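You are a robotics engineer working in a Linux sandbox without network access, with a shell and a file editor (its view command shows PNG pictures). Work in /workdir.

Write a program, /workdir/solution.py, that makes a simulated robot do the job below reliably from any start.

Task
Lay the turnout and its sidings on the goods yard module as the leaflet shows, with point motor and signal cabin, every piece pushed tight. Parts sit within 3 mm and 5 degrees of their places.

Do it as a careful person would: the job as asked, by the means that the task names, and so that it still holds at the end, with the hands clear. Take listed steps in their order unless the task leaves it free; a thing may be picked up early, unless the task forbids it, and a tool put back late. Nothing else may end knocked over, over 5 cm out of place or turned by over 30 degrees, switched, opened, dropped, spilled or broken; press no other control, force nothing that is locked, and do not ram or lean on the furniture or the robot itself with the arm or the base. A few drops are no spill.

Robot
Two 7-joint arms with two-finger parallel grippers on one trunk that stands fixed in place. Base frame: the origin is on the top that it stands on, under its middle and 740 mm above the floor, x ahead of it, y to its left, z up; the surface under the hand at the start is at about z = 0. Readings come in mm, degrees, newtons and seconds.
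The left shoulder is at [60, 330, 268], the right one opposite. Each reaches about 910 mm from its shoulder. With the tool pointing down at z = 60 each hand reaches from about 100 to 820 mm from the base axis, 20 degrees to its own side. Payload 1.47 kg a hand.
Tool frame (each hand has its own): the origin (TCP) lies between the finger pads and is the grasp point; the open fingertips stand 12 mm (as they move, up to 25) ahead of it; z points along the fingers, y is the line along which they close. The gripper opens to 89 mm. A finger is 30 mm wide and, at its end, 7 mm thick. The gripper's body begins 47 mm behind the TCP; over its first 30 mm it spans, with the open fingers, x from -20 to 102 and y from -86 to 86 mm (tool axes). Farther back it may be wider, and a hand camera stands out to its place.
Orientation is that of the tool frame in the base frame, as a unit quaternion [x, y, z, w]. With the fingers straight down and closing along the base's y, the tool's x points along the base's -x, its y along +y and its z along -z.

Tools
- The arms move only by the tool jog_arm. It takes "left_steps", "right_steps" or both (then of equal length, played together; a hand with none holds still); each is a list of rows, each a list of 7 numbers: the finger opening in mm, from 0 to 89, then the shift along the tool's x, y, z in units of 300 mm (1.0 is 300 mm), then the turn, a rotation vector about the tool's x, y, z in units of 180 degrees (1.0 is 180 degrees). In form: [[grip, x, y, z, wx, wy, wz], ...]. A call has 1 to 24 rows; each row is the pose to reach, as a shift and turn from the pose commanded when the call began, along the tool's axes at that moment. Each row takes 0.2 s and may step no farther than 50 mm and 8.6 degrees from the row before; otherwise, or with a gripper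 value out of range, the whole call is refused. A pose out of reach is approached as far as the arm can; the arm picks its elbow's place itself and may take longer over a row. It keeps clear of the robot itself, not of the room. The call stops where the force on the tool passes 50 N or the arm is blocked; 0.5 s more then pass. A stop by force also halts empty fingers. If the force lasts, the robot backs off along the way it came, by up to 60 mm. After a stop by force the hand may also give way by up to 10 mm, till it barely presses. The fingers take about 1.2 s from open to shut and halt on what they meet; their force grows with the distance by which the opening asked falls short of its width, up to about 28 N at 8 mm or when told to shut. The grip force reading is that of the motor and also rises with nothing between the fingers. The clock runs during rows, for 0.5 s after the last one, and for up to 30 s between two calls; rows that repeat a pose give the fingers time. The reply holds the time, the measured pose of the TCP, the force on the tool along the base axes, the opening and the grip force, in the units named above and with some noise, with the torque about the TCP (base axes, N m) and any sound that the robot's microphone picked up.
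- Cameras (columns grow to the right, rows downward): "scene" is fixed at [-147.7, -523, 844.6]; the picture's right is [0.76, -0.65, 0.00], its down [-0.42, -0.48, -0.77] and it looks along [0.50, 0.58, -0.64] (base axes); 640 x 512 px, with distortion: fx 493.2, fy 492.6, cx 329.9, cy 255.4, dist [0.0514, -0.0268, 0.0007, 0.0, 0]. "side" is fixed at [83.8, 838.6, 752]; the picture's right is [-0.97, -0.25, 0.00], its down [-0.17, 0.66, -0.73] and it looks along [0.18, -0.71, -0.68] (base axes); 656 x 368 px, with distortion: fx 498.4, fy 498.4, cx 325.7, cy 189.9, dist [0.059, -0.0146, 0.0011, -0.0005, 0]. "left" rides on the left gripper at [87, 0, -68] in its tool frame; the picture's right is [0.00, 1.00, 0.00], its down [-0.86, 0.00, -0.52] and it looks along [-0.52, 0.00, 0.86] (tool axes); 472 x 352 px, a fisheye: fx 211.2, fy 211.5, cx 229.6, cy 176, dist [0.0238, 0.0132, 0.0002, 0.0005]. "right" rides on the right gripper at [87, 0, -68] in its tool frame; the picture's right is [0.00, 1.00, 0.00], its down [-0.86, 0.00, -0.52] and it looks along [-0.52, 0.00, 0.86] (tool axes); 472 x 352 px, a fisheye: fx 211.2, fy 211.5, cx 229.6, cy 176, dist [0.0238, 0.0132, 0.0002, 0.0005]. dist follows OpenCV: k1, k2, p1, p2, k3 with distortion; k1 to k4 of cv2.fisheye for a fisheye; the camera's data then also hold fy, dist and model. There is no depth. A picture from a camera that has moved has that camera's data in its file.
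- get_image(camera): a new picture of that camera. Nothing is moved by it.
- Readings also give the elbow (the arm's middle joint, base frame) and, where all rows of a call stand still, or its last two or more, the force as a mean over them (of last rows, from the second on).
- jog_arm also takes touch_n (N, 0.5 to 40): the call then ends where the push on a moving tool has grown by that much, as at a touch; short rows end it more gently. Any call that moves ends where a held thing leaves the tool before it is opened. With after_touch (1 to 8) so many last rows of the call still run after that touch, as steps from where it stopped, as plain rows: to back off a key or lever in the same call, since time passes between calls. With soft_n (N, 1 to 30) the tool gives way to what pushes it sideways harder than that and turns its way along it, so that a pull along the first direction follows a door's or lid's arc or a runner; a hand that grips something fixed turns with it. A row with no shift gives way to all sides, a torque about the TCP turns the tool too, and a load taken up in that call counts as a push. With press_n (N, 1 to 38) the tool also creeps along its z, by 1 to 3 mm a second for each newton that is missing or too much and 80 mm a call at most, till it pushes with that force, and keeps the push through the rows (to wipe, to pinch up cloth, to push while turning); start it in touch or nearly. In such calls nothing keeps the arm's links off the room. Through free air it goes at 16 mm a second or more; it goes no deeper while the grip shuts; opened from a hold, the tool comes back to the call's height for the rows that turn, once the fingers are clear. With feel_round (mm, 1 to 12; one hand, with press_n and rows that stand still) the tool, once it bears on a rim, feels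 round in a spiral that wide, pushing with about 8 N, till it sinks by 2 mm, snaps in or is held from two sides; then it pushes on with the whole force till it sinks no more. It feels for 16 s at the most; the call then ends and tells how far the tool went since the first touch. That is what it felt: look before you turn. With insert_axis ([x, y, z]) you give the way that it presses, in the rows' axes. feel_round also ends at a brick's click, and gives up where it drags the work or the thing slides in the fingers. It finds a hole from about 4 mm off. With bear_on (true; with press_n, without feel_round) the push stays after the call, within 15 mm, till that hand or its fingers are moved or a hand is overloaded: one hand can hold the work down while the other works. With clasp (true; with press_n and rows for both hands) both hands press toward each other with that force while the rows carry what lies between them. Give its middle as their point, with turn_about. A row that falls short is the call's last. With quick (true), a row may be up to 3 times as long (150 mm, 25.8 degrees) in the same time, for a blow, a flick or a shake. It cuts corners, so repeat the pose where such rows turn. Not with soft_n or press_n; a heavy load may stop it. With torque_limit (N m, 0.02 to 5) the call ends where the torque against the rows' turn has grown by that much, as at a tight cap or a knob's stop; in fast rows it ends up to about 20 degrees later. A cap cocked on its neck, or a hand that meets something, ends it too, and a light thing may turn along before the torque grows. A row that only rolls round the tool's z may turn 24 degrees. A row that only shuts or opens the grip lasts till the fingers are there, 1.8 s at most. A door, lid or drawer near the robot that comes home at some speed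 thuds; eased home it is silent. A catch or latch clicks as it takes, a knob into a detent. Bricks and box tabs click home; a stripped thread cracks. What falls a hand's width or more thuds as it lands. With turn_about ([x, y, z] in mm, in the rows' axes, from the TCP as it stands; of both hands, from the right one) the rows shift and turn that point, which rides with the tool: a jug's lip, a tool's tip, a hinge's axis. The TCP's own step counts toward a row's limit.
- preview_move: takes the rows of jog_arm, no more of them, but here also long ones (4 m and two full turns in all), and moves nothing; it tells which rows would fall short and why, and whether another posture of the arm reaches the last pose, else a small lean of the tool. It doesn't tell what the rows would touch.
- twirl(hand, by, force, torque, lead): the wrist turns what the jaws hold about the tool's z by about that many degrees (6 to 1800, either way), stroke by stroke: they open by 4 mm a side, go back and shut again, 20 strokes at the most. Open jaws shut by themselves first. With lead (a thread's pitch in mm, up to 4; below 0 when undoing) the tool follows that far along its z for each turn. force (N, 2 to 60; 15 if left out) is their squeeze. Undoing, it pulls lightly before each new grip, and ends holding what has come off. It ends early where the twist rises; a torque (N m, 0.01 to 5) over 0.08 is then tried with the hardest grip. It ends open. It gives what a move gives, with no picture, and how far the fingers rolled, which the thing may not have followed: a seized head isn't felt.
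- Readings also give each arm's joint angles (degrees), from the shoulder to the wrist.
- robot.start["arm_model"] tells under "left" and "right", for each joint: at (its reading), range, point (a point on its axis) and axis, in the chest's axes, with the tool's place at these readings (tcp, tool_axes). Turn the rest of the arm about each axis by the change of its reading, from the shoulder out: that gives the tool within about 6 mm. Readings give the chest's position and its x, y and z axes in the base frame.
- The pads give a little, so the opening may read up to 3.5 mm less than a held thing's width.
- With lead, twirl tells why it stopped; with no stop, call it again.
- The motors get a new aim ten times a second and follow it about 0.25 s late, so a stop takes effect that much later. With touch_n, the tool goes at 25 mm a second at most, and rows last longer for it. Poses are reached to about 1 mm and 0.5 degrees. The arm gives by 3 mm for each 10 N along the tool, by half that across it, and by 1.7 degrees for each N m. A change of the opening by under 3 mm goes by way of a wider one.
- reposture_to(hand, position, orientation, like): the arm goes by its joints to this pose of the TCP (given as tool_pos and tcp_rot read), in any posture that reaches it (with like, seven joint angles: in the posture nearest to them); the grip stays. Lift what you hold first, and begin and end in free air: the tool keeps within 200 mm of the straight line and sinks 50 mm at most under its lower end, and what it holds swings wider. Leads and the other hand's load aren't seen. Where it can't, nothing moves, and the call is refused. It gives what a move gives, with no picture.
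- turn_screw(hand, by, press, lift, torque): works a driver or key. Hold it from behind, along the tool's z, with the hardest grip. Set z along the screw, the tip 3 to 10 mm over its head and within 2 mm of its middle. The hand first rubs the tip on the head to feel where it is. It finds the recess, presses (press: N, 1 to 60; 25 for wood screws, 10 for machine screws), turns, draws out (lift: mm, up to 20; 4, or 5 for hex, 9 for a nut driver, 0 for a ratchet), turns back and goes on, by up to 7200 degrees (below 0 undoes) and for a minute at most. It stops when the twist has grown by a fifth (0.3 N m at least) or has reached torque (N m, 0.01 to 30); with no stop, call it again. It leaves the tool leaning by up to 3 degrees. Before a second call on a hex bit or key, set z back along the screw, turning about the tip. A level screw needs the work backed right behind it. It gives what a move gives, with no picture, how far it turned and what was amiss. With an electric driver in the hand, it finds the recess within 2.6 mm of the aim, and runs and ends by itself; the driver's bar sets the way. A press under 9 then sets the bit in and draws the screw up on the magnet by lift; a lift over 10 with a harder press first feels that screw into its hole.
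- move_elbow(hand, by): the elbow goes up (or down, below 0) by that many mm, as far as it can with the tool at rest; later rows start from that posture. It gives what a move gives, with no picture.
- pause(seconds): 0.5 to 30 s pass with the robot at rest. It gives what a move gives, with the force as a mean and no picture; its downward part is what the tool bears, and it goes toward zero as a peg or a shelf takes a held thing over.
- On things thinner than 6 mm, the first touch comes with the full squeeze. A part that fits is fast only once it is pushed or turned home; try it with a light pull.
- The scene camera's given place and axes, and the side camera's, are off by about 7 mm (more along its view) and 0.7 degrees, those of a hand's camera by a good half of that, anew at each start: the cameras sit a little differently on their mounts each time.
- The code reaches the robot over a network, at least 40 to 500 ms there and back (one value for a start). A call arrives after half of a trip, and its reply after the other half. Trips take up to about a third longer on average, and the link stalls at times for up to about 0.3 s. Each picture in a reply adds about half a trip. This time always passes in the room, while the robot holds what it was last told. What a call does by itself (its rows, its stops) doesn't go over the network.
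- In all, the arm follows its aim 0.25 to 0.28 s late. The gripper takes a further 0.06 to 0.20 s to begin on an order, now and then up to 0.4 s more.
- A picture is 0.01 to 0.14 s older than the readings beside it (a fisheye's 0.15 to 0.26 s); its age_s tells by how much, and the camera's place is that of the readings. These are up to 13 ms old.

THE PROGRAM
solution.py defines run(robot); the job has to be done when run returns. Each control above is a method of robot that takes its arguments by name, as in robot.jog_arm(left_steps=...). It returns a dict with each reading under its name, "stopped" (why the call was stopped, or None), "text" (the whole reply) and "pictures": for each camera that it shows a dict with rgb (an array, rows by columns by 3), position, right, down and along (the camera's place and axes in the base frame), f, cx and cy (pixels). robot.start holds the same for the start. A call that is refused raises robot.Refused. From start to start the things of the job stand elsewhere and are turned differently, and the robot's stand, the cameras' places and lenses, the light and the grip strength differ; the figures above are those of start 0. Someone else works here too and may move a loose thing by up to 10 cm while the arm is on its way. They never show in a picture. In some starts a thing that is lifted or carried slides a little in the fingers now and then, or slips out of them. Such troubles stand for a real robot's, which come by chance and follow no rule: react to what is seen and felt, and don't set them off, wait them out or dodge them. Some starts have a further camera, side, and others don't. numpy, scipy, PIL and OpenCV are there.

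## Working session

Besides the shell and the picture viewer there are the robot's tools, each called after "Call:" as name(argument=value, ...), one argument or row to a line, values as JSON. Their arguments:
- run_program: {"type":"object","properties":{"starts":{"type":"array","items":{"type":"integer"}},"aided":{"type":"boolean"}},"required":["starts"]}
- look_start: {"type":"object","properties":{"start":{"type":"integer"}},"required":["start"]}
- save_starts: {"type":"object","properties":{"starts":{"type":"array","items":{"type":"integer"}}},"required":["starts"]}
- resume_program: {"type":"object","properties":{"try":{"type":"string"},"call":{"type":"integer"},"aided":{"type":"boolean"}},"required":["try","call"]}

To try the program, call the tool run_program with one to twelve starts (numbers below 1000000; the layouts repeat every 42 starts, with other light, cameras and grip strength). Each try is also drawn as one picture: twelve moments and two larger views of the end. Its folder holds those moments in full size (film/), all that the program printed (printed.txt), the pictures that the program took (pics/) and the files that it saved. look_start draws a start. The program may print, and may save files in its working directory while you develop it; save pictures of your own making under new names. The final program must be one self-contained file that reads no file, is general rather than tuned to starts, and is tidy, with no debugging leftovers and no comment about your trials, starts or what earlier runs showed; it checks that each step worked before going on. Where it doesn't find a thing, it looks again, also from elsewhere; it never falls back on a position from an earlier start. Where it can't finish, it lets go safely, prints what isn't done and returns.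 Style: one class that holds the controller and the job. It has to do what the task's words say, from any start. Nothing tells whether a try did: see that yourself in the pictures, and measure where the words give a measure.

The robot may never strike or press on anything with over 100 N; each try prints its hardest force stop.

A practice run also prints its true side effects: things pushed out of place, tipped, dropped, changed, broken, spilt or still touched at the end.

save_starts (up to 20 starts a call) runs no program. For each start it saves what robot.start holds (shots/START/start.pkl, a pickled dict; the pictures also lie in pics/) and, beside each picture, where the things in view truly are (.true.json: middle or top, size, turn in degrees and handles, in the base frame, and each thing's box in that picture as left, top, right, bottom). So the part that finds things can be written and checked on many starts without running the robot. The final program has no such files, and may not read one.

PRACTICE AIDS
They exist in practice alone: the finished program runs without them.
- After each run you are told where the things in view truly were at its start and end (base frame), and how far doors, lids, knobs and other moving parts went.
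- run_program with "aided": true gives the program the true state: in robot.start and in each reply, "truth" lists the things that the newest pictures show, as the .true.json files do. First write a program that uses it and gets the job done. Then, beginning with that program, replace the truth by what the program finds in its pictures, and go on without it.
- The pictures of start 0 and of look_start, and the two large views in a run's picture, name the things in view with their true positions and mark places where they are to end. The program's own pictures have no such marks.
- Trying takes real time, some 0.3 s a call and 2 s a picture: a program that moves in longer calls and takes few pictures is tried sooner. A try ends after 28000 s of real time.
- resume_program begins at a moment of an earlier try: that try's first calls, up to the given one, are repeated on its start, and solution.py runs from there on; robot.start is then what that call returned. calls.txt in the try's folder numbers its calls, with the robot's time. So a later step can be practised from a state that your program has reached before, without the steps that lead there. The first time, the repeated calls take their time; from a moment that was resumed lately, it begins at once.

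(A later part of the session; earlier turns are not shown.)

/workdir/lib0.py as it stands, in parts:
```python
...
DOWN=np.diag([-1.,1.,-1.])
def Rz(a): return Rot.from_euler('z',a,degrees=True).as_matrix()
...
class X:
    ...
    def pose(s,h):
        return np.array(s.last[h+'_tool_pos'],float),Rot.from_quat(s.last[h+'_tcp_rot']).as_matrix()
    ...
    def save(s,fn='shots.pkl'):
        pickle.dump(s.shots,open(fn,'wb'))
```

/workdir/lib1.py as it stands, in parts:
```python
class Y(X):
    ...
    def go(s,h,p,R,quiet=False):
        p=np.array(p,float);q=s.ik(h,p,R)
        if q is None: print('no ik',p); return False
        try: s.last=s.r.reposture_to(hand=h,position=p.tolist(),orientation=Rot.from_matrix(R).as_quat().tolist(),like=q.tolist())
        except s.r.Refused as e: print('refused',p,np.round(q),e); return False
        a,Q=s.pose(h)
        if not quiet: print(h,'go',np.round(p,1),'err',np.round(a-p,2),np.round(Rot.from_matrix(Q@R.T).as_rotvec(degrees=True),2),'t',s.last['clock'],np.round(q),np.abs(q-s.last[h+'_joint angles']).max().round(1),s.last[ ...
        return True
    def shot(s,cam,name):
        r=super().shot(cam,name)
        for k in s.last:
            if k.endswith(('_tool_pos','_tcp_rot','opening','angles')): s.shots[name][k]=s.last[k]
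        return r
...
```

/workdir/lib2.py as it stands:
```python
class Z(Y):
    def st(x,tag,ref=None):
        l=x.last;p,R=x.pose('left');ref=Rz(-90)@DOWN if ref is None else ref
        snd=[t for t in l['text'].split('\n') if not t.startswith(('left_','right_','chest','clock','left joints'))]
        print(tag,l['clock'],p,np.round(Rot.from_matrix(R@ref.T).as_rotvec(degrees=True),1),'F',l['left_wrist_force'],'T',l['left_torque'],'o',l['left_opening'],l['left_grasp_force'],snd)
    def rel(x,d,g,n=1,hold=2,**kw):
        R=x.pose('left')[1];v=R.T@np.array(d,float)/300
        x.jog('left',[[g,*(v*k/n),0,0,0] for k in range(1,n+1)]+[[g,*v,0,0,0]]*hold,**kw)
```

```bash
cd /workdir; cat runs/009_start1/printed.txt | cut -c1-260
```

```text
right go [ 300. -450.  337.] err [0.8 0.6 0. ] [ 0.08 -0.08  0.16] t 3.0 [ -18.  -42.   -6.  134.   -4.   87. -112.] 1.1 None
left go [350. 500. 250.] err [-0.2  0.2  0.5] [-0.16 -0.   -0.  ] t 5.8 [-36. -27.   5. 139.   2.  68.  57.] 0.4 None
left go [440. 200.  60.] err [-0.5  0.   0.3] [ 0.16  0.   -0.  ] t 8.0 [ 16.   5.   3. 143.  -0.  32. 109.] 8.1 None
STOP stopped in row 14 (left hand): the force on the tool changed by as much as was asked; the commanded pose now lies on the row's line, as far along as the tool got
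touch89 13.4 [440.  200.7  24.4] [0.2 0.  0.1] F [0.3, -0.8, 1.7] T [-0.03, 0.01, -0.02] o 88.9 0.3 ["stopped in row 14 (left hand): the force on the tool changed by as much as was asked; the commanded pose now lies on the row's line, as far along as the tool 
  mean 14.7 [439.5 199.9  24.3] [0.2 0.  0.1] F [0.6, -0.1, 0.2] T [0.03, 0.0, 0.02] o 88.9 0.0 []
STOP stopped in row 6 (left hand): the force on the tool changed by as much as was asked; the commanded pose now lies on the row's line, as far along as the tool got
touch60 19.3 [440.9 200.   33.1] [0.2 0.  0.1] F [1.1, 0.6, 0.5] T [-0.03, -0.01, 0.0] o 59.8 0.0 ["stopped in row 6 (left hand): the force on the tool changed by as much as was asked; the commanded pose now lies on the row's line, as far along as the tool got
  mean 20.6 [440.9 199.9  33.1] [0.2 0.  0.1] F [-0.4, 0.7, 0.5] T [0.0, 0.01, 0.04] o 59.8 0.1 []
STOP stopped in row 8 (left hand): the force on the tool changed by as much as was asked; the commanded pose now lies on the row's line, as far along as the tool got
touch42 25.4 [439.6 200.1  36. ] [0.2 0.  0.1] F [-1.1, -0.1, 0.7] T [0.02, 0.03, 0.02] o 42.0 0.0 ["stopped in row 8 (left hand): the force on the tool changed by as much as was asked; the commanded pose now lies on the row's line, as far along as the tool go
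  mean 26.7 [439.7 200.1  36. ] [0.2 0.  0.1] F [-0.1, 0.6, 1.0] T [-0.06, -0.02, -0.02] o 42.0 0.1 []
STOP stopped in row 8 (left hand): the force on the tool changed by as much as was asked; the commanded pose now lies on the row's line, as far along as the tool got
touch22 31.6 [440.4 200.1  37.4] [0.2 0.  0.1] F [-0.7, 0.6, -0.2] T [-0.01, 0.0, 0.01] o 21.8 0.1 ["stopped in row 8 (left hand): the force on the tool changed by as much as was asked; the commanded pose now lies on the row's line, as far along as the tool go
  mean 32.9 [440.3 200.1  37.4] [0.2 0.  0.1] F [0.3, 0.3, 1.0] T [-0.01, 0.0, -0.01] o 21.8 0.1 []
STOP stopped in row 9 (left hand): the force on the tool changed by as much as was asked; the commanded pose now lies on the row's line, as far along as the tool got
touch0 37.9 [439.9 199.8  36.3] [0.2 0.  0.1] F [-0.4, -0.4, 1.3] T [-0.04, 0.0, 0.01] o 0.0 23.5 ["stopped in row 9 (left hand): the force on the tool changed by as much as was asked; the commanded pose now lies on the row's line, as far along as the tool got
  mean 39.1 [439.9 199.8  36.3] [0.2 0.  0.1] F [0.1, -0.3, 0.9] T [0.02, -0.04, 0.03] o 0.0 22.8 []
left go [350. 500. 150.] err [-0.2  0.   0.1] [ 0.08 -0.08  0.16] t 42.2 [-30. -20.  -0. 151.  -0.  49.  60.] 0.3 None
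left go [258.  495.6  90. ] err [-0.44 -0.14  0.3 ] [-0.16  0.02 -0.26] t 43.7 [-38. -29.  -2. 169.  -1.  40.  35.] 0.3 None
left move [258.  495.6  26.5] err [ 0.56  0.46 -1.  ] [0.09 0.07 0.31] t 47.3 [-38.2, -12.2, -2.1, 171.5, -1.7, 20.7, 35.7] []
down 47.3 [258.6 496.1  25.5] [  0.1   0.1 -15.7] F [0.4, -1.0, -0.1] T [0.03, -0.01, 0.04] o 42.4 0.1 []
closed 49.4 [258.6 496.1  25.7] [  0.2   0.1 -15.7] F [-0.4, 0.0, -0.2] T [0.0, 0.0, 0.02] o 22.1 27.4 []
lifted 50.4 [257.7 495.1  35.6] [  0.2   0.1 -15.7] F [-0.5, -0.7, -0.1] T [-0.03, -0.01, -0.05] o 22.1 27.7 []
lifted 51.4 [258.3 495.8  46.1] [  0.2   0.1 -15.6] F [-0.4, 0.4, -0.8] T [0.0, 0.01, -0.01] o 22.1 27.6 []
lifted 52.4 [257.2 494.8  55.7] [  0.2   0.1 -15.7] F [0.4, 0.0, -0.4] T [-0.01, 0.0, 0.01] o 22.1 28.4 []
lifted 53.4 [257.4 495.1  66. ] [  0.2   0.1 -15.6] F [0.1, -0.5, -0.3] T [0.03, 0.0, -0.02] o 22.1 27.5 []
lifted 54.4 [257.9 495.3  76.2] [  0.2   0.1 -15.7] F [0.0, -0.2, 1.1] T [0.0, -0.02, 0.0] o 22.1 28.1 []
left move [455.7 462.5  75. ] err [ 1.  -0.5  0.3] [-0.32 -0.   -0.16] t 57.9 [-29.2, 5.4, 10.7, 139.0, -1.2, 35.8, 72.1] []
over 57.9 [456.7 462.   75.3] [-0.3 -0.  -0.2] F [-0.3, -1.5, -0.9] T [-0.02, -0.02, -0.03] o 22.1 27.4 []
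left move [455.7 462.5  42. ] err [-0.8  0.5  0.4] [ 0.16 -0.16  0.32] t 60.0 [-28.6, 10.1, 9.7, 140.2, -3.4, 29.6, 74.2] []
low 60.0 [454.9 463.   42.4] [ 0.2 -0.2  0.3] F [0.5, -0.7, 0.5] T [0.04, 0.02, 0.04] o 22.1 27.7 []
dz 61.4 [455.  463.   41.5] [ 0.2 -0.2  0.3] F [-0.2, -0.2, -0.5] T [-0.01, -0.03, 0.01] o 22.1 27.5 []
dz 62.9 [455.  463.   41.5] [ 0.2 -0.2  0.3] F [-0.3, -0.4, -0.4] T [0.02, -0.01, 0.04] o 22.1 28.1 []
dz 64.3 [454.9 462.8  40.4] [ 0.2 -0.2  0.3] F [0.8, 0.9, 0.5] T [0.03, -0.02, 0.04] o 22.1 28.0 []
dz 65.7 [454.9 462.9  39.4] [ 0.2 -0.2  0.3] F [-0.4, 0.7, -0.3] T [0.01, 0.02, 0.03] o 22.1 27.5 []
dz 67.2 [454.8 462.8  38.3] [ 0.2 -0.2  0.3] F [-0.4, 0.6, 0.3] T [0.01, 0.02, -0.01] o 22.1 28.0 []
dz 68.6 [455.1 463.1  37.9] [ 0.2 -0.2  0.2] F [-0.1, 0.6, 0.6] T [0.02, 0.0, 0.0] o 22.1 28.2 []
dz 70.1 [454.9 463.1  37.9] [ 0.2 -0.2  0.2] F [0.2, -0.4, 2.0] T [0.06, 0.03, -0.04] o 22.1 28.0 []
push 71.9 [454.9 464.   37.7] [ 0.2 -0.2  0.2] F [0.9, -0.7, 2.6] T [0.02, 0.05, 0.02] o 22.1 27.9 []
push 73.4 [454.8 465.1  37.7] [ 0.2 -0.2  0.2] F [0.4, -2.6, 2.9] T [0.07, 0.01, 0.03] o 22.1 28.0 []
push 74.9 [454.9 466.1  37.8] [ 0.2 -0.2  0.2] F [0.4, -2.0, 3.4] T [0.04, 0.06, 0.03] o 22.1 28.1 []
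push 76.3 [455.2 466.6  37.8] [ 0.1 -0.1  0.3] F [-1.2, -0.7, 3.2] T [0.07, 0.04, 0.03] o 22.1 28.0 []
push 77.7 [455.2 467.6  37.5] [ 0.2 -0.2  0.2] F [1.0, -1.9, 3.0] T [0.05, 0.01, 0.01] o 22.1 27.8 []
push 79.1 [455.  468.7  37.9] [ 0.2 -0.2  0.2] F [0.4, -1.7, 3.9] T [0.01, -0.01, -0.03] o 22.1 28.2 []
push 80.5 [454.7 470.   37.7] [ 0.2 -0.2  0.2] F [0.3, -1.0, 2.8] T [0.02, 0.07, 0.02] o 22.1 28.0 []
push 82.0 [455.  470.7  37.8] [ 0.1 -0.2  0.1] F [-0.7, -3.0, 3.5] T [0.02, 0.06, 0.01] o 22.1 28.0 []
push 83.4 [455.3 471.1  37.8] [ 0.1 -0.2  0.1] F [1.1, -2.4, 3.2] T [0.0, 0.04, 0.0] o 22.1 27.7 []
push 84.8 [455.8 473.4  37.5] [ 0.1 -0.2  0.2] F [-0.8, -1.0, 2.4] T [0.03, 0.04, 0.01] o 22.1 28.4 []
push 86.2 [455.6 473.8  37.6] [ 0.2 -0.3  0.2] F [2.0, -1.6, 1.9] T [0.03, 0.01, -0.05] o 22.1 27.4 []
push 87.6 [455.8 475.   37.6] [ 0.1 -0.2  0.2] F [0.9, -2.0, 2.0] T [0.02, 0.03, -0.02] o 22.1 27.4 []
push 89.1 [455.8 475.7  37.6] [ 0.1 -0.2  0.2] F [1.3, -1.5, 2.6] T [0.0, 0.02, -0.02] o 22.1 28.5 []
push 90.5 [455.8 476.7  37.8] [ 0.2 -0.2  0.2] F [0.8, -2.8, 3.4] T [0.04, 0.02, -0.09] o 22.1 28.0 ['heard: snap']
push 91.9 [455.7 476.8  37.9] [ 0.1 -0.4  0.1] F [1.4, -4.8, 3.2] T [0.05, -0.07, 0.0] o 22.1 27.8 []
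push 93.3 [455.7 476.8  37.9] [ 0.2 -0.3  0.2] F [1.2, -5.3, 4.3] T [0.02, -0.03, -0.02] o 22.1 27.6 []
push 94.8 [455.7 476.8  37.9] [ 0.  -0.3 -0. ] F [0.5, -9.0, 4.5] T [0.02, -0.06, 0.04] o 22.1 28.0 []
push 96.2 [455.7 476.8  37.9] [ 0.  -0.2 -0. ] F [0.8, -8.4, 4.9] T [0.03, 0.0, 0.04] o 22.1 28.1 []
push 97.6 [455.7 476.9  37.8] [-0.1 -0.2 -0.2] F [2.0, -11.2, 4.7] T [-0.05, -0.03, 0.12] o 22.1 27.3 []
push 99.0 [455.8 476.9  37.8] [-0.2 -0.1 -0.2] F [-0.4, -12.2, 5.3] T [-0.06, -0.01, 0.11] o 22.1 27.9 []
push 100.5 [455.8 477.   37.8] [-0.2 -0.1 -0.2] F [1.8, -14.3, 6.2] T [-0.12, -0.01, 0.11] o 22.1 27.8 []
push 101.9 [455.8 477.   37.7] [-0.3 -0.  -0.2] F [0.9, -14.1, 6.0] T [-0.15, 0.0, 0.11] o 22.1 27.8 []
back 103.8 [455.8 477.   37.7] [-0.3 -0.  -0.2] F [0.1, -13.8, 5.9] T [-0.17, 0.05, 0.1] o 22.1 28.1 []
back 105.3 [455.8 477.1  37.7] [-0.5 -0.  -0.1] F [-0.3, -11.3, 5.5] T [-0.23, 0.05, 0.08] o 22.1 27.9 []
back 106.7 [455.8 477.1  37.7] [-0.5 -0.2 -0.1] F [2.0, -9.4, 4.0] T [-0.32, 0.04, 0.05] o 22.1 28.1 []
back 108.1 [455.8 477.1  37.7] [-0.6 -0.1 -0.1] F [1.3, -7.1, 4.9] T [-0.31, 0.04, -0.04] o 22.1 27.5 []
back 109.5 [455.8 477.1  37.7] [-0.5 -0.2 -0. ] F [2.1, -8.1, 3.8] T [-0.27, 0.02, -0.06] o 22.1 27.4 []
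back 110.9 [455.8 477.1  37.7] [-0.4 -0.1 -0. ] F [0.9, -5.6, 2.3] T [-0.24, 0.07, -0.05] o 22.1 28.5 []
back 112.3 [455.8 477.1  37.7] [-0.2 -0.1 -0. ] F [0.8, -2.9, 2.9] T [-0.23, 0.04, -0.06] o 22.1 28.2 []
back 113.7 [455.8 477.   37.7] [-0.3 -0.2 -0. ] F [2.5, -1.3, 2.4] T [-0.15, 0.09, -0.09] o 22.1 27.8 []
open 115.5 [455.  477.3  36.9] [ 0.  -0.2 -0. ] F [-0.5, -0.1, -0.2] T [-0.01, 0.02, 0.01] o 35.7 0.1 []
up 117.8 [455.  477.2  86.3] [ 0.  -0.2 -0. ] F [0.0, 0.1, 0.0] T [0.01, -0.01, -0.04] o 35.7 0.1 []
```

```bash
cd /workdir; cat >> lib2.py <<'E'
    def jog(s,h,rows,**kw):
        rows=[[float(v) for v in r] for r in rows]
        s.last=s.r.jog_arm(**{h+'_steps':rows},**kw); s.grip[h]=rows[-1][0]
        return s.last
    def move(s,h,p,R,grip=None,step=40,**kw):
        for _ in range(4):
            rows=s.rows(h,p,R,grip,step)
            s.jog(h,rows[:24],**kw)
            if len(rows)<=24 or s.last['stopped']: break
    def st(x,tag,ref=None):
        l=x.last;p,R=x.pose('left');ref=Rz(-90)@DOWN if ref is None else ref
        snd=[t[:60] for t in l['text'].split('\n') if not t.startswith(('left_','right_','chest','clock','left joints'))]
        print(tag,p,np.round(Rot.from_matrix(R@ref.T).as_rotvec(degrees=True),1),'F',l['left_wrist_force'],'T',l['left_torque'],'o',l['left_opening'],l['left_grasp_force'],snd)
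E
cat > exp6.py <<'E'
def run(robot):
    x=Z(robot);st,rel=x.st,x.rel
    T={t['name'].split()[0]:t for t in robot.start['truth']}
    x.go('right',[300,-450,337],Rz(-90)@DOWN,1)
    x.go('left',[350,500,250],Rz(-90)@DOWN,1)
    def lay(name,off,s,ang,joint):
        t=T[name];Q=Rz(t['yaw']);d=Q@Rz(ang)@[0,1,0]
        c=np.array([*t['centre'][:2],0])+Q@[off[0],off[1],0]-s*d
        R=Rz(t['yaw']+ang-90)@DOWN
        x.go('left',[c[0],c[1],90],R,1)
        rel([0,0,0],38,hold=0)
        x.move('left',[c[0],c[1],27],R,step=15)
        rel([0,0,0],12,hold=0);st(name+' closed')
        rel([0,0,48],12,n=4,hold=3);st('lifted')
        if x.last['left_opening']<15: return False
        x.shot('left',name+'_lifted')
        R=Rz(ang-90)@DOWN;d=Rz(ang)@[0,1,0];p=np.array([*joint,0])-(s+11)*d
        x.move('left',p+[0,0,75],R,step=20)
        if x.last['left_opening']<15: return False
        x.move('left',p+[0,0,45],R,step=10);x.shot('left',name+'_low')
        rel([0,0,-12],12,n=8,hold=0,touch_n=3);st('down')
        e=p-x.pose('left')[0];e[2]=0
        rel(e,12,hold=0);st('fix');x.shot('left',name+'_down')
        rel(d*22,12,n=22,hold=0,touch_n=10);st('pushed');print('   travel',(x.pose('left')[0]-p)@d)
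        rel([0,0,0],30,hold=0);st('open')
        rel([0,0,50],30,n=3,hold=0);r=x.shot('left',name+'_up')
        print([t for t in r['truth'] if t['name'].startswith(name)])
        return True
    for a in (('feeder',(0,28.5),32,0,(455.7,507.5)),('turnout',(13.5,115.5),24,0,(455.7,443.5)),('level',(0,24.5),28,0,(455.7,205.5)),('red',(0,19.5),23,0,(455.7,149.5)),
              ('curved',(8.65,66),62,-9.46,(428.9,206.5)),('concrete',(0,19.5),23,0,(411.7,64.5))):
        if not lay(*a): break
    x.save()
E
cat lib0.py lib1.py lib2.py exp6.py > solution.py
```

```text
(no output)
```

Call:
run_program(
  starts=[1],
  aided=true,
)

```text
start 1: the program ran to its end; ended at 40 s after 23 calls; force stops 0; side effects: none; picture: runs/010_start1/film.png
truly, at the start (base frame, mm): feeder track section middle [259.0, 499.0, 10.0], turned -16.0 degrees; turnout section middle [335.0, 371.0, 9.0], turned -3.0 degrees; level crossing section middle [239.0, 275.0, 9.0], turned 29.0 degrees; red buffer stop middle [238.0, 174.0, 13.0], turned 4.0 degrees; curved track section middle [330.0, 123.0, 9.0], turned 11.0 degrees; concrete buffer stop middle [312.0, -29.0, 14.0], turned -29.0 degrees; point motor middle [244.0, 407.0, 9.0], turned -67.0 degrees; signal cabin middle [176.0, 435.0, 23.0], turned 32.0 degrees; pier footing middle [365.0, -112.0, 11.0], turned -91.0 degrees; grey cleaning caddy middle [187.0, 715.0, 12.0], turned -90.0 degrees; stone abutment middle [250.0, -114.0, 31.0], turned 94.0 degrees; pier footing middle [365.0, -174.0, 11.0], turned -91.0 degrees; goods yard leaflet middle [659.0, 191.0, 133.0], turned -87.0 degrees; girder span middle [297.0, -165.0, 8.0], turned -92.0 degrees; pier footing middle [365.0, -236.0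, 11.0], turned -93.0 degrees
truly, at the end (base frame, mm): feeder track section middle [456.0, 479.0, 22.0], turned 0.0 degrees; turnout section middle [334.0, 343.0, 9.0], turned -2.0 degrees; level crossing section middle [239.0, 275.0, 9.0], turned 29.0 degrees; red buffer stop middle [238.0, 174.0, 13.0], turned 4.0 degrees; curved track section middle [330.0, 123.0, 9.0], turned 11.0 degrees; concrete buffer stop middle [312.0, -29.0, 14.0], turned -29.0 degrees; point motor middle [244.0, 407.0, 9.0], turned -67.0 degrees; signal cabin middle [176.0, 435.0, 23.0], turned 32.0 degrees; oil bottle middle [437.0, 636.0, 36.0], turned -90.0 degrees; swab tube middle [437.0, 691.0, 43.0], turned -90.0 degrees; rail cleaner bottle middle [437.0, 752.0, 48.0], turned -90.0 degrees; grey cleaning caddy middle [187.0, 715.0, 12.0], turned -90.0 degrees; girder span middle [297.0, -421.0, 8.0], turned -92.0 degrees; track deck middle [242.0, -357.0, 8.0], turned -90.0 degrees; girder span middle [297.0, -293.0, 8.0], turned -92.0 degrees; pier cap middle [365.0, -299.0, 9.0], turned -87.0 degrees
feeder closed [258.7 495.9  26.9] [ -0.1  -0.4 -16.3] F [0.3, 0.8, -0.2] T [0.03, -0.02, -0.03] o 22.1 24.8 []
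lifted [257.9 495.1  75.5] [ -0.1  -0.4 -16.3] F [-0.5, -0.5, -0.7] T [0.01, 0.0, 0.02] o 22.1 25.1 []
down [455.2 464.9  39. ] [-0.2 -0.   0.2] F [-0.1, -0.4, 0.0] T [-0.01, 0.0, 0.01] o 22.1 24.4 ['stopped in row 6 (left hand): the force on the tool changed ']
fix [455.9 464.3  38.9] [-0.2 -0.   0.2] F [0.3, -0.4, -0.4] T [-0.02, 0.05, -0.04] o 22.1 25.2 []
pushed [455.8 476.6  38.9] [-0.1  0.1 -0. ] F [1.3, -0.7, 0.4] T [0.01, 0.0, 0.01] o 22.1 24.6 ['heard: snap', 'stopped in row 19 (left hand): the force on the tool changed']
   travel 12.100000000000023
open [455.8 476.6  38.9] [-0.1  0.1  0.1] F [0.2, -0.1, -0.6] T [0.02, -0.02, 0.01] o 30.1 0.1 []
[{'name': 'feeder track section', 'centre': [456.0, 479.0, 22.0], 'size': [22.0, 20.0, 71.0], 'yaw': 0.0, 'tilt': 90, 'foot_top_z': [12.0, 32.0]}]
turnout closed [359.8 464.   39.6] [-0.2 -0.7 -3.4] F [0.6, 0.1, 24.1] T [-0.21, -0.05, -0.07] o 14.8 5.7 []
lifted [355.3 462.3  51.6] [-0.1 -0.1 -3.4] F [1.5, -0.3, 1.2] T [-0.05, 0.1, -0.04] o 11.8 0.0 ['stopped in row 4 (left hand): the held thing left the tool; ']
```

```bash
cd /workdir; cat runs/010_start1/printed.txt | cut -c1-230
```

```text
feeder closed [258.7 495.9  26.9] [ -0.1  -0.4 -16.3] F [0.3, 0.8, -0.2] T [0.03, -0.02, -0.03] o 22.1 24.8 []
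lifted [257.9 495.1  75.5] [ -0.1  -0.4 -16.3] F [-0.5, -0.5, -0.7] T [0.01, 0.0, 0.02] o 22.1 25.1 []
down [455.2 464.9  39. ] [-0.2 -0.   0.2] F [-0.1, -0.4, 0.0] T [-0.01, 0.0, 0.01] o 22.1 24.4 ['stopped in row 6 (left hand): the force on the tool changed ']
fix [455.9 464.3  38.9] [-0.2 -0.   0.2] F [0.3, -0.4, -0.4] T [-0.02, 0.05, -0.04] o 22.1 25.2 []
pushed [455.8 476.6  38.9] [-0.1  0.1 -0. ] F [1.3, -0.7, 0.4] T [0.01, 0.0, 0.01] o 22.1 24.6 ['heard: snap', 'stopped in row 19 (left hand): the force on the tool changed']
   travel 12.100000000000023
open [455.8 476.6  38.9] [-0.1  0.1  0.1] F [0.2, -0.1, -0.6] T [0.02, -0.02, 0.01] o 30.1 0.1 []
[{'name': 'feeder track section', 'centre': [456.0, 479.0, 22.0], 'size': [22.0, 20.0, 71.0], 'yaw': 0.0, 'tilt': 90, 'foot_top_z': [12.0, 32.0]}]
turnout closed [359.8 464.   39.6] [-0.2 -0.7 -3.4] F [0.6, 0.1, 24.1] T [-0.21, -0.05, -0.07] o 14.8 5.7 []
lifted [355.3 462.3  51.6] [-0.1 -0.1 -3.4] F [1.5, -0.3, 1.2] T [-0.05, 0.1, -0.04] o 11.8 0.0 ['stopped in row 4 (left hand): the held thing left the tool; ']
```

```bash
cd /workdir; ls; cat lib0.py lib1.py lib2.py exp6.py
```

```text
calib.py
exp1.py
exp2.py
exp3.py
exp4.py
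exp5.py
exp6.py
kin.py
lib0.py
lib1.py
lib2.py
meas.py
mont.py
pics
runs
shots
solution.py
start0
v
vis.py
import numpy as np, cv2, pickle, math
from scipy.spatial.transform import Rotation as Rot
DOWN=np.diag([-1.,1.,-1.])
def Rz(a): return Rot.from_euler('z',a,degrees=True).as_matrix()
def Ry(a): return Rot.from_euler('y',a,degrees=True).as_matrix()
def Rx(a): return Rot.from_euler('x',a,degrees=True).as_matrix()
class X:
    def __init__(s,robot):
        s.r=robot; s.last=robot.start; s.grip={h:min(89,robot.start[h+'_opening']) for h in('left','right')}; s.log=[]; s.shots={}
    def pose(s,h):
        return np.array(s.last[h+'_tool_pos'],float),Rot.from_quat(s.last[h+'_tcp_rot']).as_matrix()
    def rows(s,h,p,R,grip=None,step=40,astep=7.5):
        p0,R0=s.pose(h); g=s.grip[h] if grip is None else grip
        d=R0.T@(np.array(p,float)-p0); w=Rot.from_matrix(R0.T@R).as_rotvec(degrees=True)
        n=max(1,math.ceil(np.linalg.norm(d)/step),math.ceil(np.linalg.norm(w)/astep))
        return [[g,*(d*k/n/300),*(w*k/n/180)] for k in range(1,n+1)]
    def jog(s,h,rows,**kw):
        rows=[[float(v) for v in r] for r in rows]
        s.last=s.r.jog_arm(**{h+'_steps':rows},**kw); s.grip[h]=rows[-1][0]
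        if s.last['stopped']: print('STOP',s.last['stopped'])
        return s.last
    def move(s,h,p,R,grip=None,step=40,**kw):
        for _ in range(4):
            rows=s.rows(h,p,R,grip,step)
            s.jog(h,rows[:24],**kw)
            if len(rows)<=24 or s.last['stopped']: break
        q,Q=s.pose(h)
        print(h,'move',np.round(p,1),'err',np.round(q-p,2),np.round(Rot.from_matrix(Q@R.T).as_rotvec(degrees=True),2),'t',s.last['clock'],s.last[h+'_joint angles'],list(s.last.get('pictures',{})))
    def shot(s,cam,name):
        r=s.r.get_image(camera=cam)
        pic=dict(r['pictures'][cam]); 
        for k in r:
            if k.endswith('_tool_pos') or k.endswith('_tcp_rot') or k.endswith('opening') or k=='truth': pic[k]=r[k]
        s.shots[name]=pic
        return r
    def save(s,fn='shots.pkl'):
        pickle.dump(s.shots,open(fn,'wb'))
class Y(X):
    def __init__(s,robot):
        super().__init__(robot); st=robot.start; s.k={}
        for h in('left','right'):
            m=st['arm_model'][h]; C=np.array(st['chest axes']).T; c=np.array(st['chest position'])
            ax=np.array(m['axis'])@C.T; ax/=np.linalg.norm(ax,axis=1)[:,None]
            s.k[h]=dict(at=np.array(m['at']),rng=np.array(m['range']),pt=np.array(m['point'])@C.T+c,ax=ax,tcp=C@np.array(m['tcp'])+c,R=Rot.from_matrix(C@np.array(m['tool_axes']).T).as_matrix())
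    def fk(s,h,q):
        k=s.k[h];q=np.atleast_2d(q);n=len(q)
        Rs=Rot.from_rotvec((k['ax']*np.radians(q-k['at'])[...,None]).reshape(-1,3)).as_matrix().reshape(n,7,3,3)
        R=np.tile(np.eye(3),(n,1,1));t=np.zeros((n,3));P=[];A=[]
        for i in range(7):
            P.append(R@k['pt'][i]+t);A.append(R@k['ax'][i]);R=R@Rs[:,i];t=P[-1]-R@k['pt'][i]
        return R@k['tcp']+t,R@k['R'],np.stack(P,1),np.stack(A,1)
    def ik(s,h,p,R,allq=False):
        k=s.k[h];S=k['pt'][0];sg=k['ax'][0][2];W=np.array(p)-247*R[:,2]
        az=np.degrees(np.arctan2(W[1]-S[1],W[0]-S[0]))
        q=np.array([[sg*az-j3,j2,j3,140,0,50,j7] for j2,j3 in((-10,0),(-25,30),(-25,-30),(-40,60),(-40,-60)) for j7 in(-150,-60,60,150)],float)
        lo,hi=k['rng'][:,0]+6,k['rng'][:,1]-6
        for it in range(30):
            t,Q,P,A=s.fk(h,q)
            e=np.c_[p-t,300*Rot.from_matrix(R@Q.transpose(0,2,1)).as_rotvec()]
            J=np.concatenate([np.cross(A,t[:,None]-P),300*A],2)
            dq=np.degrees((J@np.linalg.solve(J.transpose(0,2,1)@J+100*np.eye(6),e[...,None]))[...,0])
            dq*=np.minimum(1,25/np.abs(dq).max(1).clip(1e-9))[:,None]
            q=np.clip(q+dq,lo,hi)
        ok=np.linalg.norm(e,axis=1)<0.5
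        if not ok.any(): return None
        q=q[ok];now=np.array(s.last[h+'_joint angles'])
        c=(q[:,2]/60)**2+(q[:,4]/40)**2+(np.maximum(0,-q[:,1]-40)/20)**2+(np.maximum(0,15-np.minimum(q-lo,hi-q))**2).sum(1)/200+np.abs(q-now).max(1)/400
        return q[np.argsort(c)] if allq else q[np.argmin(c)]
    def go(s,h,p,R,quiet=False):
        p=np.array(p,float);q=s.ik(h,p,R)
        if q is None: print('no ik',p); return False
        try: s.last=s.r.reposture_to(hand=h,position=p.tolist(),orientation=Rot.from_matrix(R).as_quat().tolist(),like=q.tolist())
        except s.r.Refused as e: print('refused',p,np.round(q),e); return False
        a,Q=s.pose(h)
        if not quiet: print(h,'go',np.round(p,1),'err',np.round(a-p,2),np.round(Rot.from_matrix(Q@R.T).as_rotvec(degrees=True),2),'t',s.last['clock'],np.round(q),np.abs(q-s.last[h+'_joint angles']).max().round(1),s.last['stopped'])
        return True
    def shot(s,cam,name):
        r=super().shot(cam,name)
        for k in s.last:
            if k.endswith(('_tool_pos','_tcp_rot','opening','angles')): s.shots[name][k]=s.last[k]
        return r
    def look(s,name,tgt,yaw,lean,dist,ray=(-0.52,0,0.86)):
        R=Rz(yaw)@Ry(lean)@DOWN
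        cam=np.array(tgt,float)-R@np.array(ray)*dist
        p=cam-R@np.array([87,0,-68.])
        if s.go('left',p,R):
            s.last=s.r.pause(seconds=0.5); s.shot('left',name)
class Z(Y):
    def st(x,tag,ref=None):
        l=x.last;p,R=x.pose('left');ref=Rz(-90)@DOWN if ref is None else ref
        snd=[t for t in l['text'].split('\n') if not t.startswith(('left_','right_','chest','clock','left joints'))]
        print(tag,l['clock'],p,np.round(Rot.from_matrix(R@ref.T).as_rotvec(degrees=True),1),'F',l['left_wrist_force'],'T',l['left_torque'],'o',l['left_opening'],l['left_grasp_force'],snd)
    def rel(x,d,g,n=1,hold=2,**kw):
        R=x.pose('left')[1];v=R.T@np.array(d,float)/300
        x.jog('left',[[g,*(v*k/n),0,0,0] for k in range(1,n+1)]+[[g,*v,0,0,0]]*hold,**kw)
    def jog(s,h,rows,**kw):
        rows=[[float(v) for v in r] for r in rows]
        s.last=s.r.jog_arm(**{h+'_steps':rows},**kw); s.grip[h]=rows[-1][0]
        return s.last
    def move(s,h,p,R,grip=None,step=40,**kw):
        for _ in range(4):
            rows=s.rows(h,p,R,grip,step)
            s.jog(h,rows[:24],**kw)
            if len(rows)<=24 or s.last['stopped']: break
    def st(x,tag,ref=None):
        l=x.last;p,R=x.pose('left');ref=Rz(-90)@DOWN if ref is None else ref
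        snd=[t[:60] for t in l['text'].split('\n') if not t.startswith(('left_','right_','chest','clock','left joints'))]
        print(tag,p,np.round(Rot.from_matrix(R@ref.T).as_rotvec(degrees=True),1),'F',l['left_wrist_force'],'T',l['left_torque'],'o',l['left_opening'],l['left_grasp_force'],snd)
def run(robot):
    x=Z(robot);st,rel=x.st,x.rel
    T={t['name'].split()[0]:t for t in robot.start['truth']}
    x.go('right',[300,-450,337],Rz(-90)@DOWN,1)
    x.go('left',[350,500,250],Rz(-90)@DOWN,1)
    def lay(name,off,s,ang,joint):
        t=T[name];Q=Rz(t['yaw']);d=Q@Rz(ang)@[0,1,0]
        c=np.array([*t['centre'][:2],0])+Q@[off[0],off[1],0]-s*d
        R=Rz(t['yaw']+ang-90)@DOWN
        x.go('left',[c[0],c[1],90],R,1)
        rel([0,0,0],38,hold=0)
        x.move('left',[c[0],c[1],27],R,step=15)
        rel([0,0,0],12,hold=0);st(name+' closed')
        rel([0,0,48],12,n=4,hold=3);st('lifted')
        if x.last['left_opening']<15: return False
        x.shot('left',name+'_lifted')
        R=Rz(ang-90)@DOWN;d=Rz(ang)@[0,1,0];p=np.array([*joint,0])-(s+11)*d
        x.move('left',p+[0,0,75],R,step=20)
        if x.last['left_opening']<15: return False
        x.move('left',p+[0,0,45],R,step=10);x.shot('left',name+'_low')
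        rel([0,0,-12],12,n=8,hold=0,touch_n=3);st('down')
        e=p-x.pose('left')[0];e[2]=0
        rel(e,12,hold=0);st('fix');x.shot('left',name+'_down')
        rel(d*22,12,n=22,hold=0,touch_n=10);st('pushed');print('   travel',(x.pose('left')[0]-p)@d)
        rel([0,0,0],30,hold=0);st('open')
        rel([0,0,50],30,n=3,hold=0);r=x.shot('left',name+'_up')
        print([t for t in r['truth'] if t['name'].startswith(name)])
        return True
    for a in (('feeder',(0,28.5),32,0,(455.7,507.5)),('turnout',(13.5,115.5),24,0,(455.7,443.5)),('level',(0,24.5),28,0,(455.7,205.5)),('red',(0,19.5),23,0,(455.7,149.5)),
              ('curved',(8.65,66),62,-9.46,(428.9,206.5)),('concrete',(0,19.5),23,0,(411.7,64.5))):
        if not lay(*a): break
    x.save()
```

```bash
cd /workdir; cat calib.py meas.py vis.py mont.py; ls runs shots | head -60
```

```text
import numpy as np, cv2, pickle, itertools
from scipy.spatial.transform import Rotation as Rot
from scipy.optimize import least_squares
def cam_pose(pic,fix):
    A=np.array([pic['right'],pic['down'],pic['along']],float).T
    return np.array(pic['position'],float)+A@fix[:3], A@Rot.from_rotvec(fix[3:],degrees=True).as_matrix()
def pix(pic,d):
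    k=pic['dist'];r=np.hypot(d[...,0],d[...,1])+1e-9;t=np.arctan2(r,d[...,2]);t2=t*t
    s=t*(1+t2*(k[0]+t2*(k[1]+t2*(k[2]+t2*k[3]))))/r
    return np.stack([pic['f']*s*d[...,0]+pic['cx'],pic['fy']*s*d[...,1]+pic['cy']],-1)
def proj(pic,fix,P):
    o,A=cam_pose(pic,fix); return pix(pic,(P-o)@A)
def ortho(pic,fix,x0,y0,nx,ny,res,z,interp=cv2.INTER_CUBIC):
    X,Y=np.meshgrid(x0+res*np.arange(nx),y0+res*np.arange(ny),indexing='ij')
    P=np.stack([X,Y,np.full_like(X,z)],-1);o,A=cam_pose(pic,fix);d=(P-o)@A
    q=pix(pic,d).astype(np.float32)
    im=cv2.remap(pic['rgb'],q[...,0],q[...,1],interp)
    h,w=pic['rgb'].shape[:2]
    ok=(q[...,1]>3)&(q[...,1]<205)&(np.hypot(q[...,0]-w/2,q[...,1]-h/2)<205)
    return im,ok,P-o
def calibrate(pics,fix=None,verbose=False):
    fix=np.zeros(6) if fix is None else fix
    x0,y0,nx,ny=0.,-250.,600,1000
    for reach in (14,4,3):
        maps=[]
        for p in pics:
            im,ok,d=ortho(p,fix,x0,y0,nx,ny,1.0,0.)
            im=im.astype(np.float32)+4
            g=np.log(im[...,2]*0.6+im[...,1]*0.4)
            hp=cv2.GaussianBlur(g,(0,0),1.0)-cv2.GaussianBlur(g,(0,0),4)
            ok&=(-d[...,2]>0.62*np.linalg.norm(d,axis=-1))
            sm=cv2.GaussianBlur(im,(0,0),1.5)
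            wood=ok&(sm[...,0]>1.2*sm[...,2])&(sm[...,1]>0.7*np.median(sm[...,1][ok]))&(abs(hp)<0.12)
            maps.append((hp,cv2.erode(wood.astype(np.uint8),np.ones((37,37)))>0,cv2.erode(ok.astype(np.uint8),np.ones((33+2*reach,)*2))>0))
        obs=[]
        for a,b in itertools.combinations(range(len(pics)),2):
            good=np.argwhere((maps[a][1]&maps[b][1]&maps[b][2])[::16,::16])*16
            for i,j in good:
                if min(i,j,nx-1-i,ny-1-j)<16+reach: continue
                c=cv2.matchTemplate(maps[b][0][i-16-reach:i+17+reach,j-16-reach:j+17+reach],maps[a][0][i-16:i+17,j-16:j+17],cv2.TM_CCOEFF_NORMED)
                u,v=np.unravel_index(c.argmax(),c.shape)
                if c[u,v]<0.6 or min(u,v)==0 or max(u,v)==2*reach: continue
                w=c[u-1:u+2,v-1:v+2].astype(float)
                gr=np.array([w[2,1]-w[0,1],w[1,2]-w[1,0]])/2;xy=(w[2,2]+w[0,0]-w[0,2]-w[2,0])/4
                H=-np.array([[w[2,1]+w[0,1]-2*w[1,1],xy],[xy,w[1,2]+w[1,0]-2*w[1,1]]])
                if np.linalg.eigvalsh(H)[0]<0.003: continue
                s=np.linalg.solve(H,gr)+[u-reach,v-reach]
                obs.append((a,b,[x0+i,y0+j,0],[x0+i+s[0],y0+j+s[1],0],np.linalg.cholesky(H/0.1).T))
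        ia,ib,Pa,Pb,L=[np.array(v) for v in zip(*obs)]
        def poses(f):
            o,A=zip(*[cam_pose(p,f) for p in pics]);return np.array(o),np.array(A)
        o,A=poses(fix)
        ra=np.einsum('ni,nij->nj',Pa-o[ia],A[ia]);rb=np.einsum('ni,nij->nj',Pb-o[ib],A[ib])
        def res(f):
            o,A=poses(f)
            def hit(i,r):
                d=np.einsum('nij,nj->ni',A[i],r);return (o[i]-d*(o[i][:,2]/d[:,2])[:,None])[:,:2]
            return np.r_[np.einsum('nij,nj->ni',L,hit(ia,ra)-hit(ib,rb)).ravel(),f[:3]/20,f[3:]/2]
        s=least_squares(res,fix,loss='soft_l1',f_scale=0.3) ; s=least_squares(res,s.x,loss='cauchy',f_scale=0.3);fix=s.x
        if verbose: print(len(obs),np.round(fix,3),np.median(abs(s.fun)).round(3))
    return fix
if __name__=='__main__':
    import time
    S=pickle.load(open('runs/007_start1/shots.pkl','rb'))
    ks=[k for k in S if k.startswith('cal')];print(ks)
    t=time.time();calibrate([S[k] for k in ks],verbose=True);print(time.time()-t)
    for sub in ([0,1,3,4],[5,6,8,9],[10,11,12,13,14],[0,5,10,11,12],[1,5,12]):
        print(sub);calibrate([S[f'cal{k}'] for k in sub],verbose=True)
from calib import *
def ray(pic,fix,uv):
    uv=np.atleast_2d(np.array(uv,float));a=(uv-[pic['cx'],pic['cy']])/[pic['f'],pic['fy']];td=np.hypot(*a.T);t=td.copy();k=pic['dist']
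    for _ in range(10): t2=t*t;t=td/(1+t2*(k[0]+t2*(k[1]+t2*(k[2]+t2*k[3]))))
    o,A=cam_pose(pic,fix);d=np.c_[a*(np.sin(t)/td)[:,None],np.cos(t)]
    return o,d@A.T
def tri(rays):
    M=np.zeros((3,3));b=np.zeros(3)
    for o,d in rays:
        N=np.eye(3)-np.outer(d,d);M+=N;b+=N@o
    P=np.linalg.solve(M,b);return P,[np.linalg.norm(np.cross(P-o,d)).round(2) for o,d in rays]
def plane(pic,fix,o,ex,ey,xr,yr,res):
    U,V=np.meshgrid(np.arange(xr[0],xr[1],res),np.arange(yr[1],yr[0],-res))
    P=np.asarray(o,float)+U[...,None]*np.asarray(ex,float)+V[...,None]*np.asarray(ey,float)
    q=proj(pic,fix,P).astype(np.float32)
    return cv2.remap(np.ascontiguousarray(pic['rgb'][...,::-1]),q[...,0],q[...,1],cv2.INTER_LANCZOS4)
def grid(im,xr,yr,res,step=10,gain=1.0,tick=1):
    im=np.clip(im*gain,0,255).astype(np.uint8)
    for x in np.arange(np.ceil(xr[0]/tick)*tick,xr[1],tick):
        u=int(round((x-xr[0])/res));big=x%step==0
        cv2.line(im,(u,0),(u,12 if big else (8 if x%5==0 else 4)),(255,0,0),1)
        if big: cv2.putText(im,str(int(x)),(u+2,24),0,0.4,(255,0,0),1)
    for y in np.arange(np.ceil(yr[0]/tick)*tick,yr[1],tick):
        v=int(round((yr[1]-y)/res));big=y%step==0
        cv2.line(im,(0,v),(12 if big else (8 if y%5==0 else 4),v),(255,0,0),1)
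        if big:
            cv2.putText(im,str(int(y)),(14,v+4),0,0.4,(255,0,0),1)
            for x in np.arange(np.ceil(xr[0]/step)*step,xr[1],step): cv2.drawMarker(im,(int(round((x-xr[0])/res)),v),(255,0,255),0,5,1)
    return im
FIX1=np.array([-2.551,0.622,1.431,-0.27,0.014,0.395])
import numpy as np, cv2, pickle
def project(c,P):
    P=np.asarray(P,float); d=P-np.asarray(c['position'])
    x=d@np.asarray(c['right']);y=d@np.asarray(c['down']);z=d@np.asarray(c['along']);k=c['dist']
    if c['model']=='fisheye':
        r=np.hypot(x,y)+1e-9;t=np.arctan2(r,z);t2=t*t
        s=t*(1+t2*(k[0]+t2*(k[1]+t2*(k[2]+t2*k[3]))))/r
        u,v=x*s,y*s
    else:
        a,b=x/z,y/z;r2=a*a+b*b;s=1+r2*(k[0]+r2*(k[1]+r2*k[4]))
        u=a*s+2*k[2]*a*b+k[3]*(r2+2*a*a);v=b*s+k[2]*(r2+2*b*b)+2*k[3]*a*b
    return np.stack([c['f']*u+c['cx'],c['fy']*v+c['cy']],-1)
def warp(c,o,ex,ey,w,h,res):
    U,V=np.meshgrid(np.arange(int(w/res))*res,np.arange(int(h/res))*res)
    P=np.asarray(o,float)+U[...,None]*np.asarray(ex,float)+V[...,None]*np.asarray(ey,float)
    q=project(c,P).astype(np.float32)
    return cv2.remap(np.ascontiguousarray(c['rgb'][...,::-1]),q[...,0],q[...,1],cv2.INTER_LANCZOS4)
import cv2,sys,numpy as np
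def mont(files,cols,scale=1.0,out='v/m.png',labels=None):
    ims=[]
    for i,f in enumerate(files):
        im=cv2.imread(f) if isinstance(f,str) else f
        im=cv2.resize(im,None,fx=scale,fy=scale,interpolation=cv2.INTER_CUBIC if scale>1 else cv2.INTER_AREA)
        if labels: cv2.putText(im,str(labels[i]),(4,16),0,0.55,(0,255,255),2)
        ims.append(im)
    H=max(i.shape[0] for i in ims);W=max(i.shape[1] for i in ims)
    rows=(len(ims)+cols-1)//cols
    M=np.zeros((rows*H,cols*W,3),np.uint8)
    for k,im in enumerate(ims):
        r,c=divmod(k,cols);M[r*H:r*H+im.shape[0],c*W:c*W+im.shape[1]]=im
    cv2.imwrite(out,M)
runs:
003_start7
004_start1
005_start1
006_start1
007_start1
008_start1
009_start1
010_start1

shots:
0
1
10
11
12
13
14
15
16
17
18
19
2
20
21
22
23
24
25
26
27
28
29
3
4
5
6
7
8
9
```

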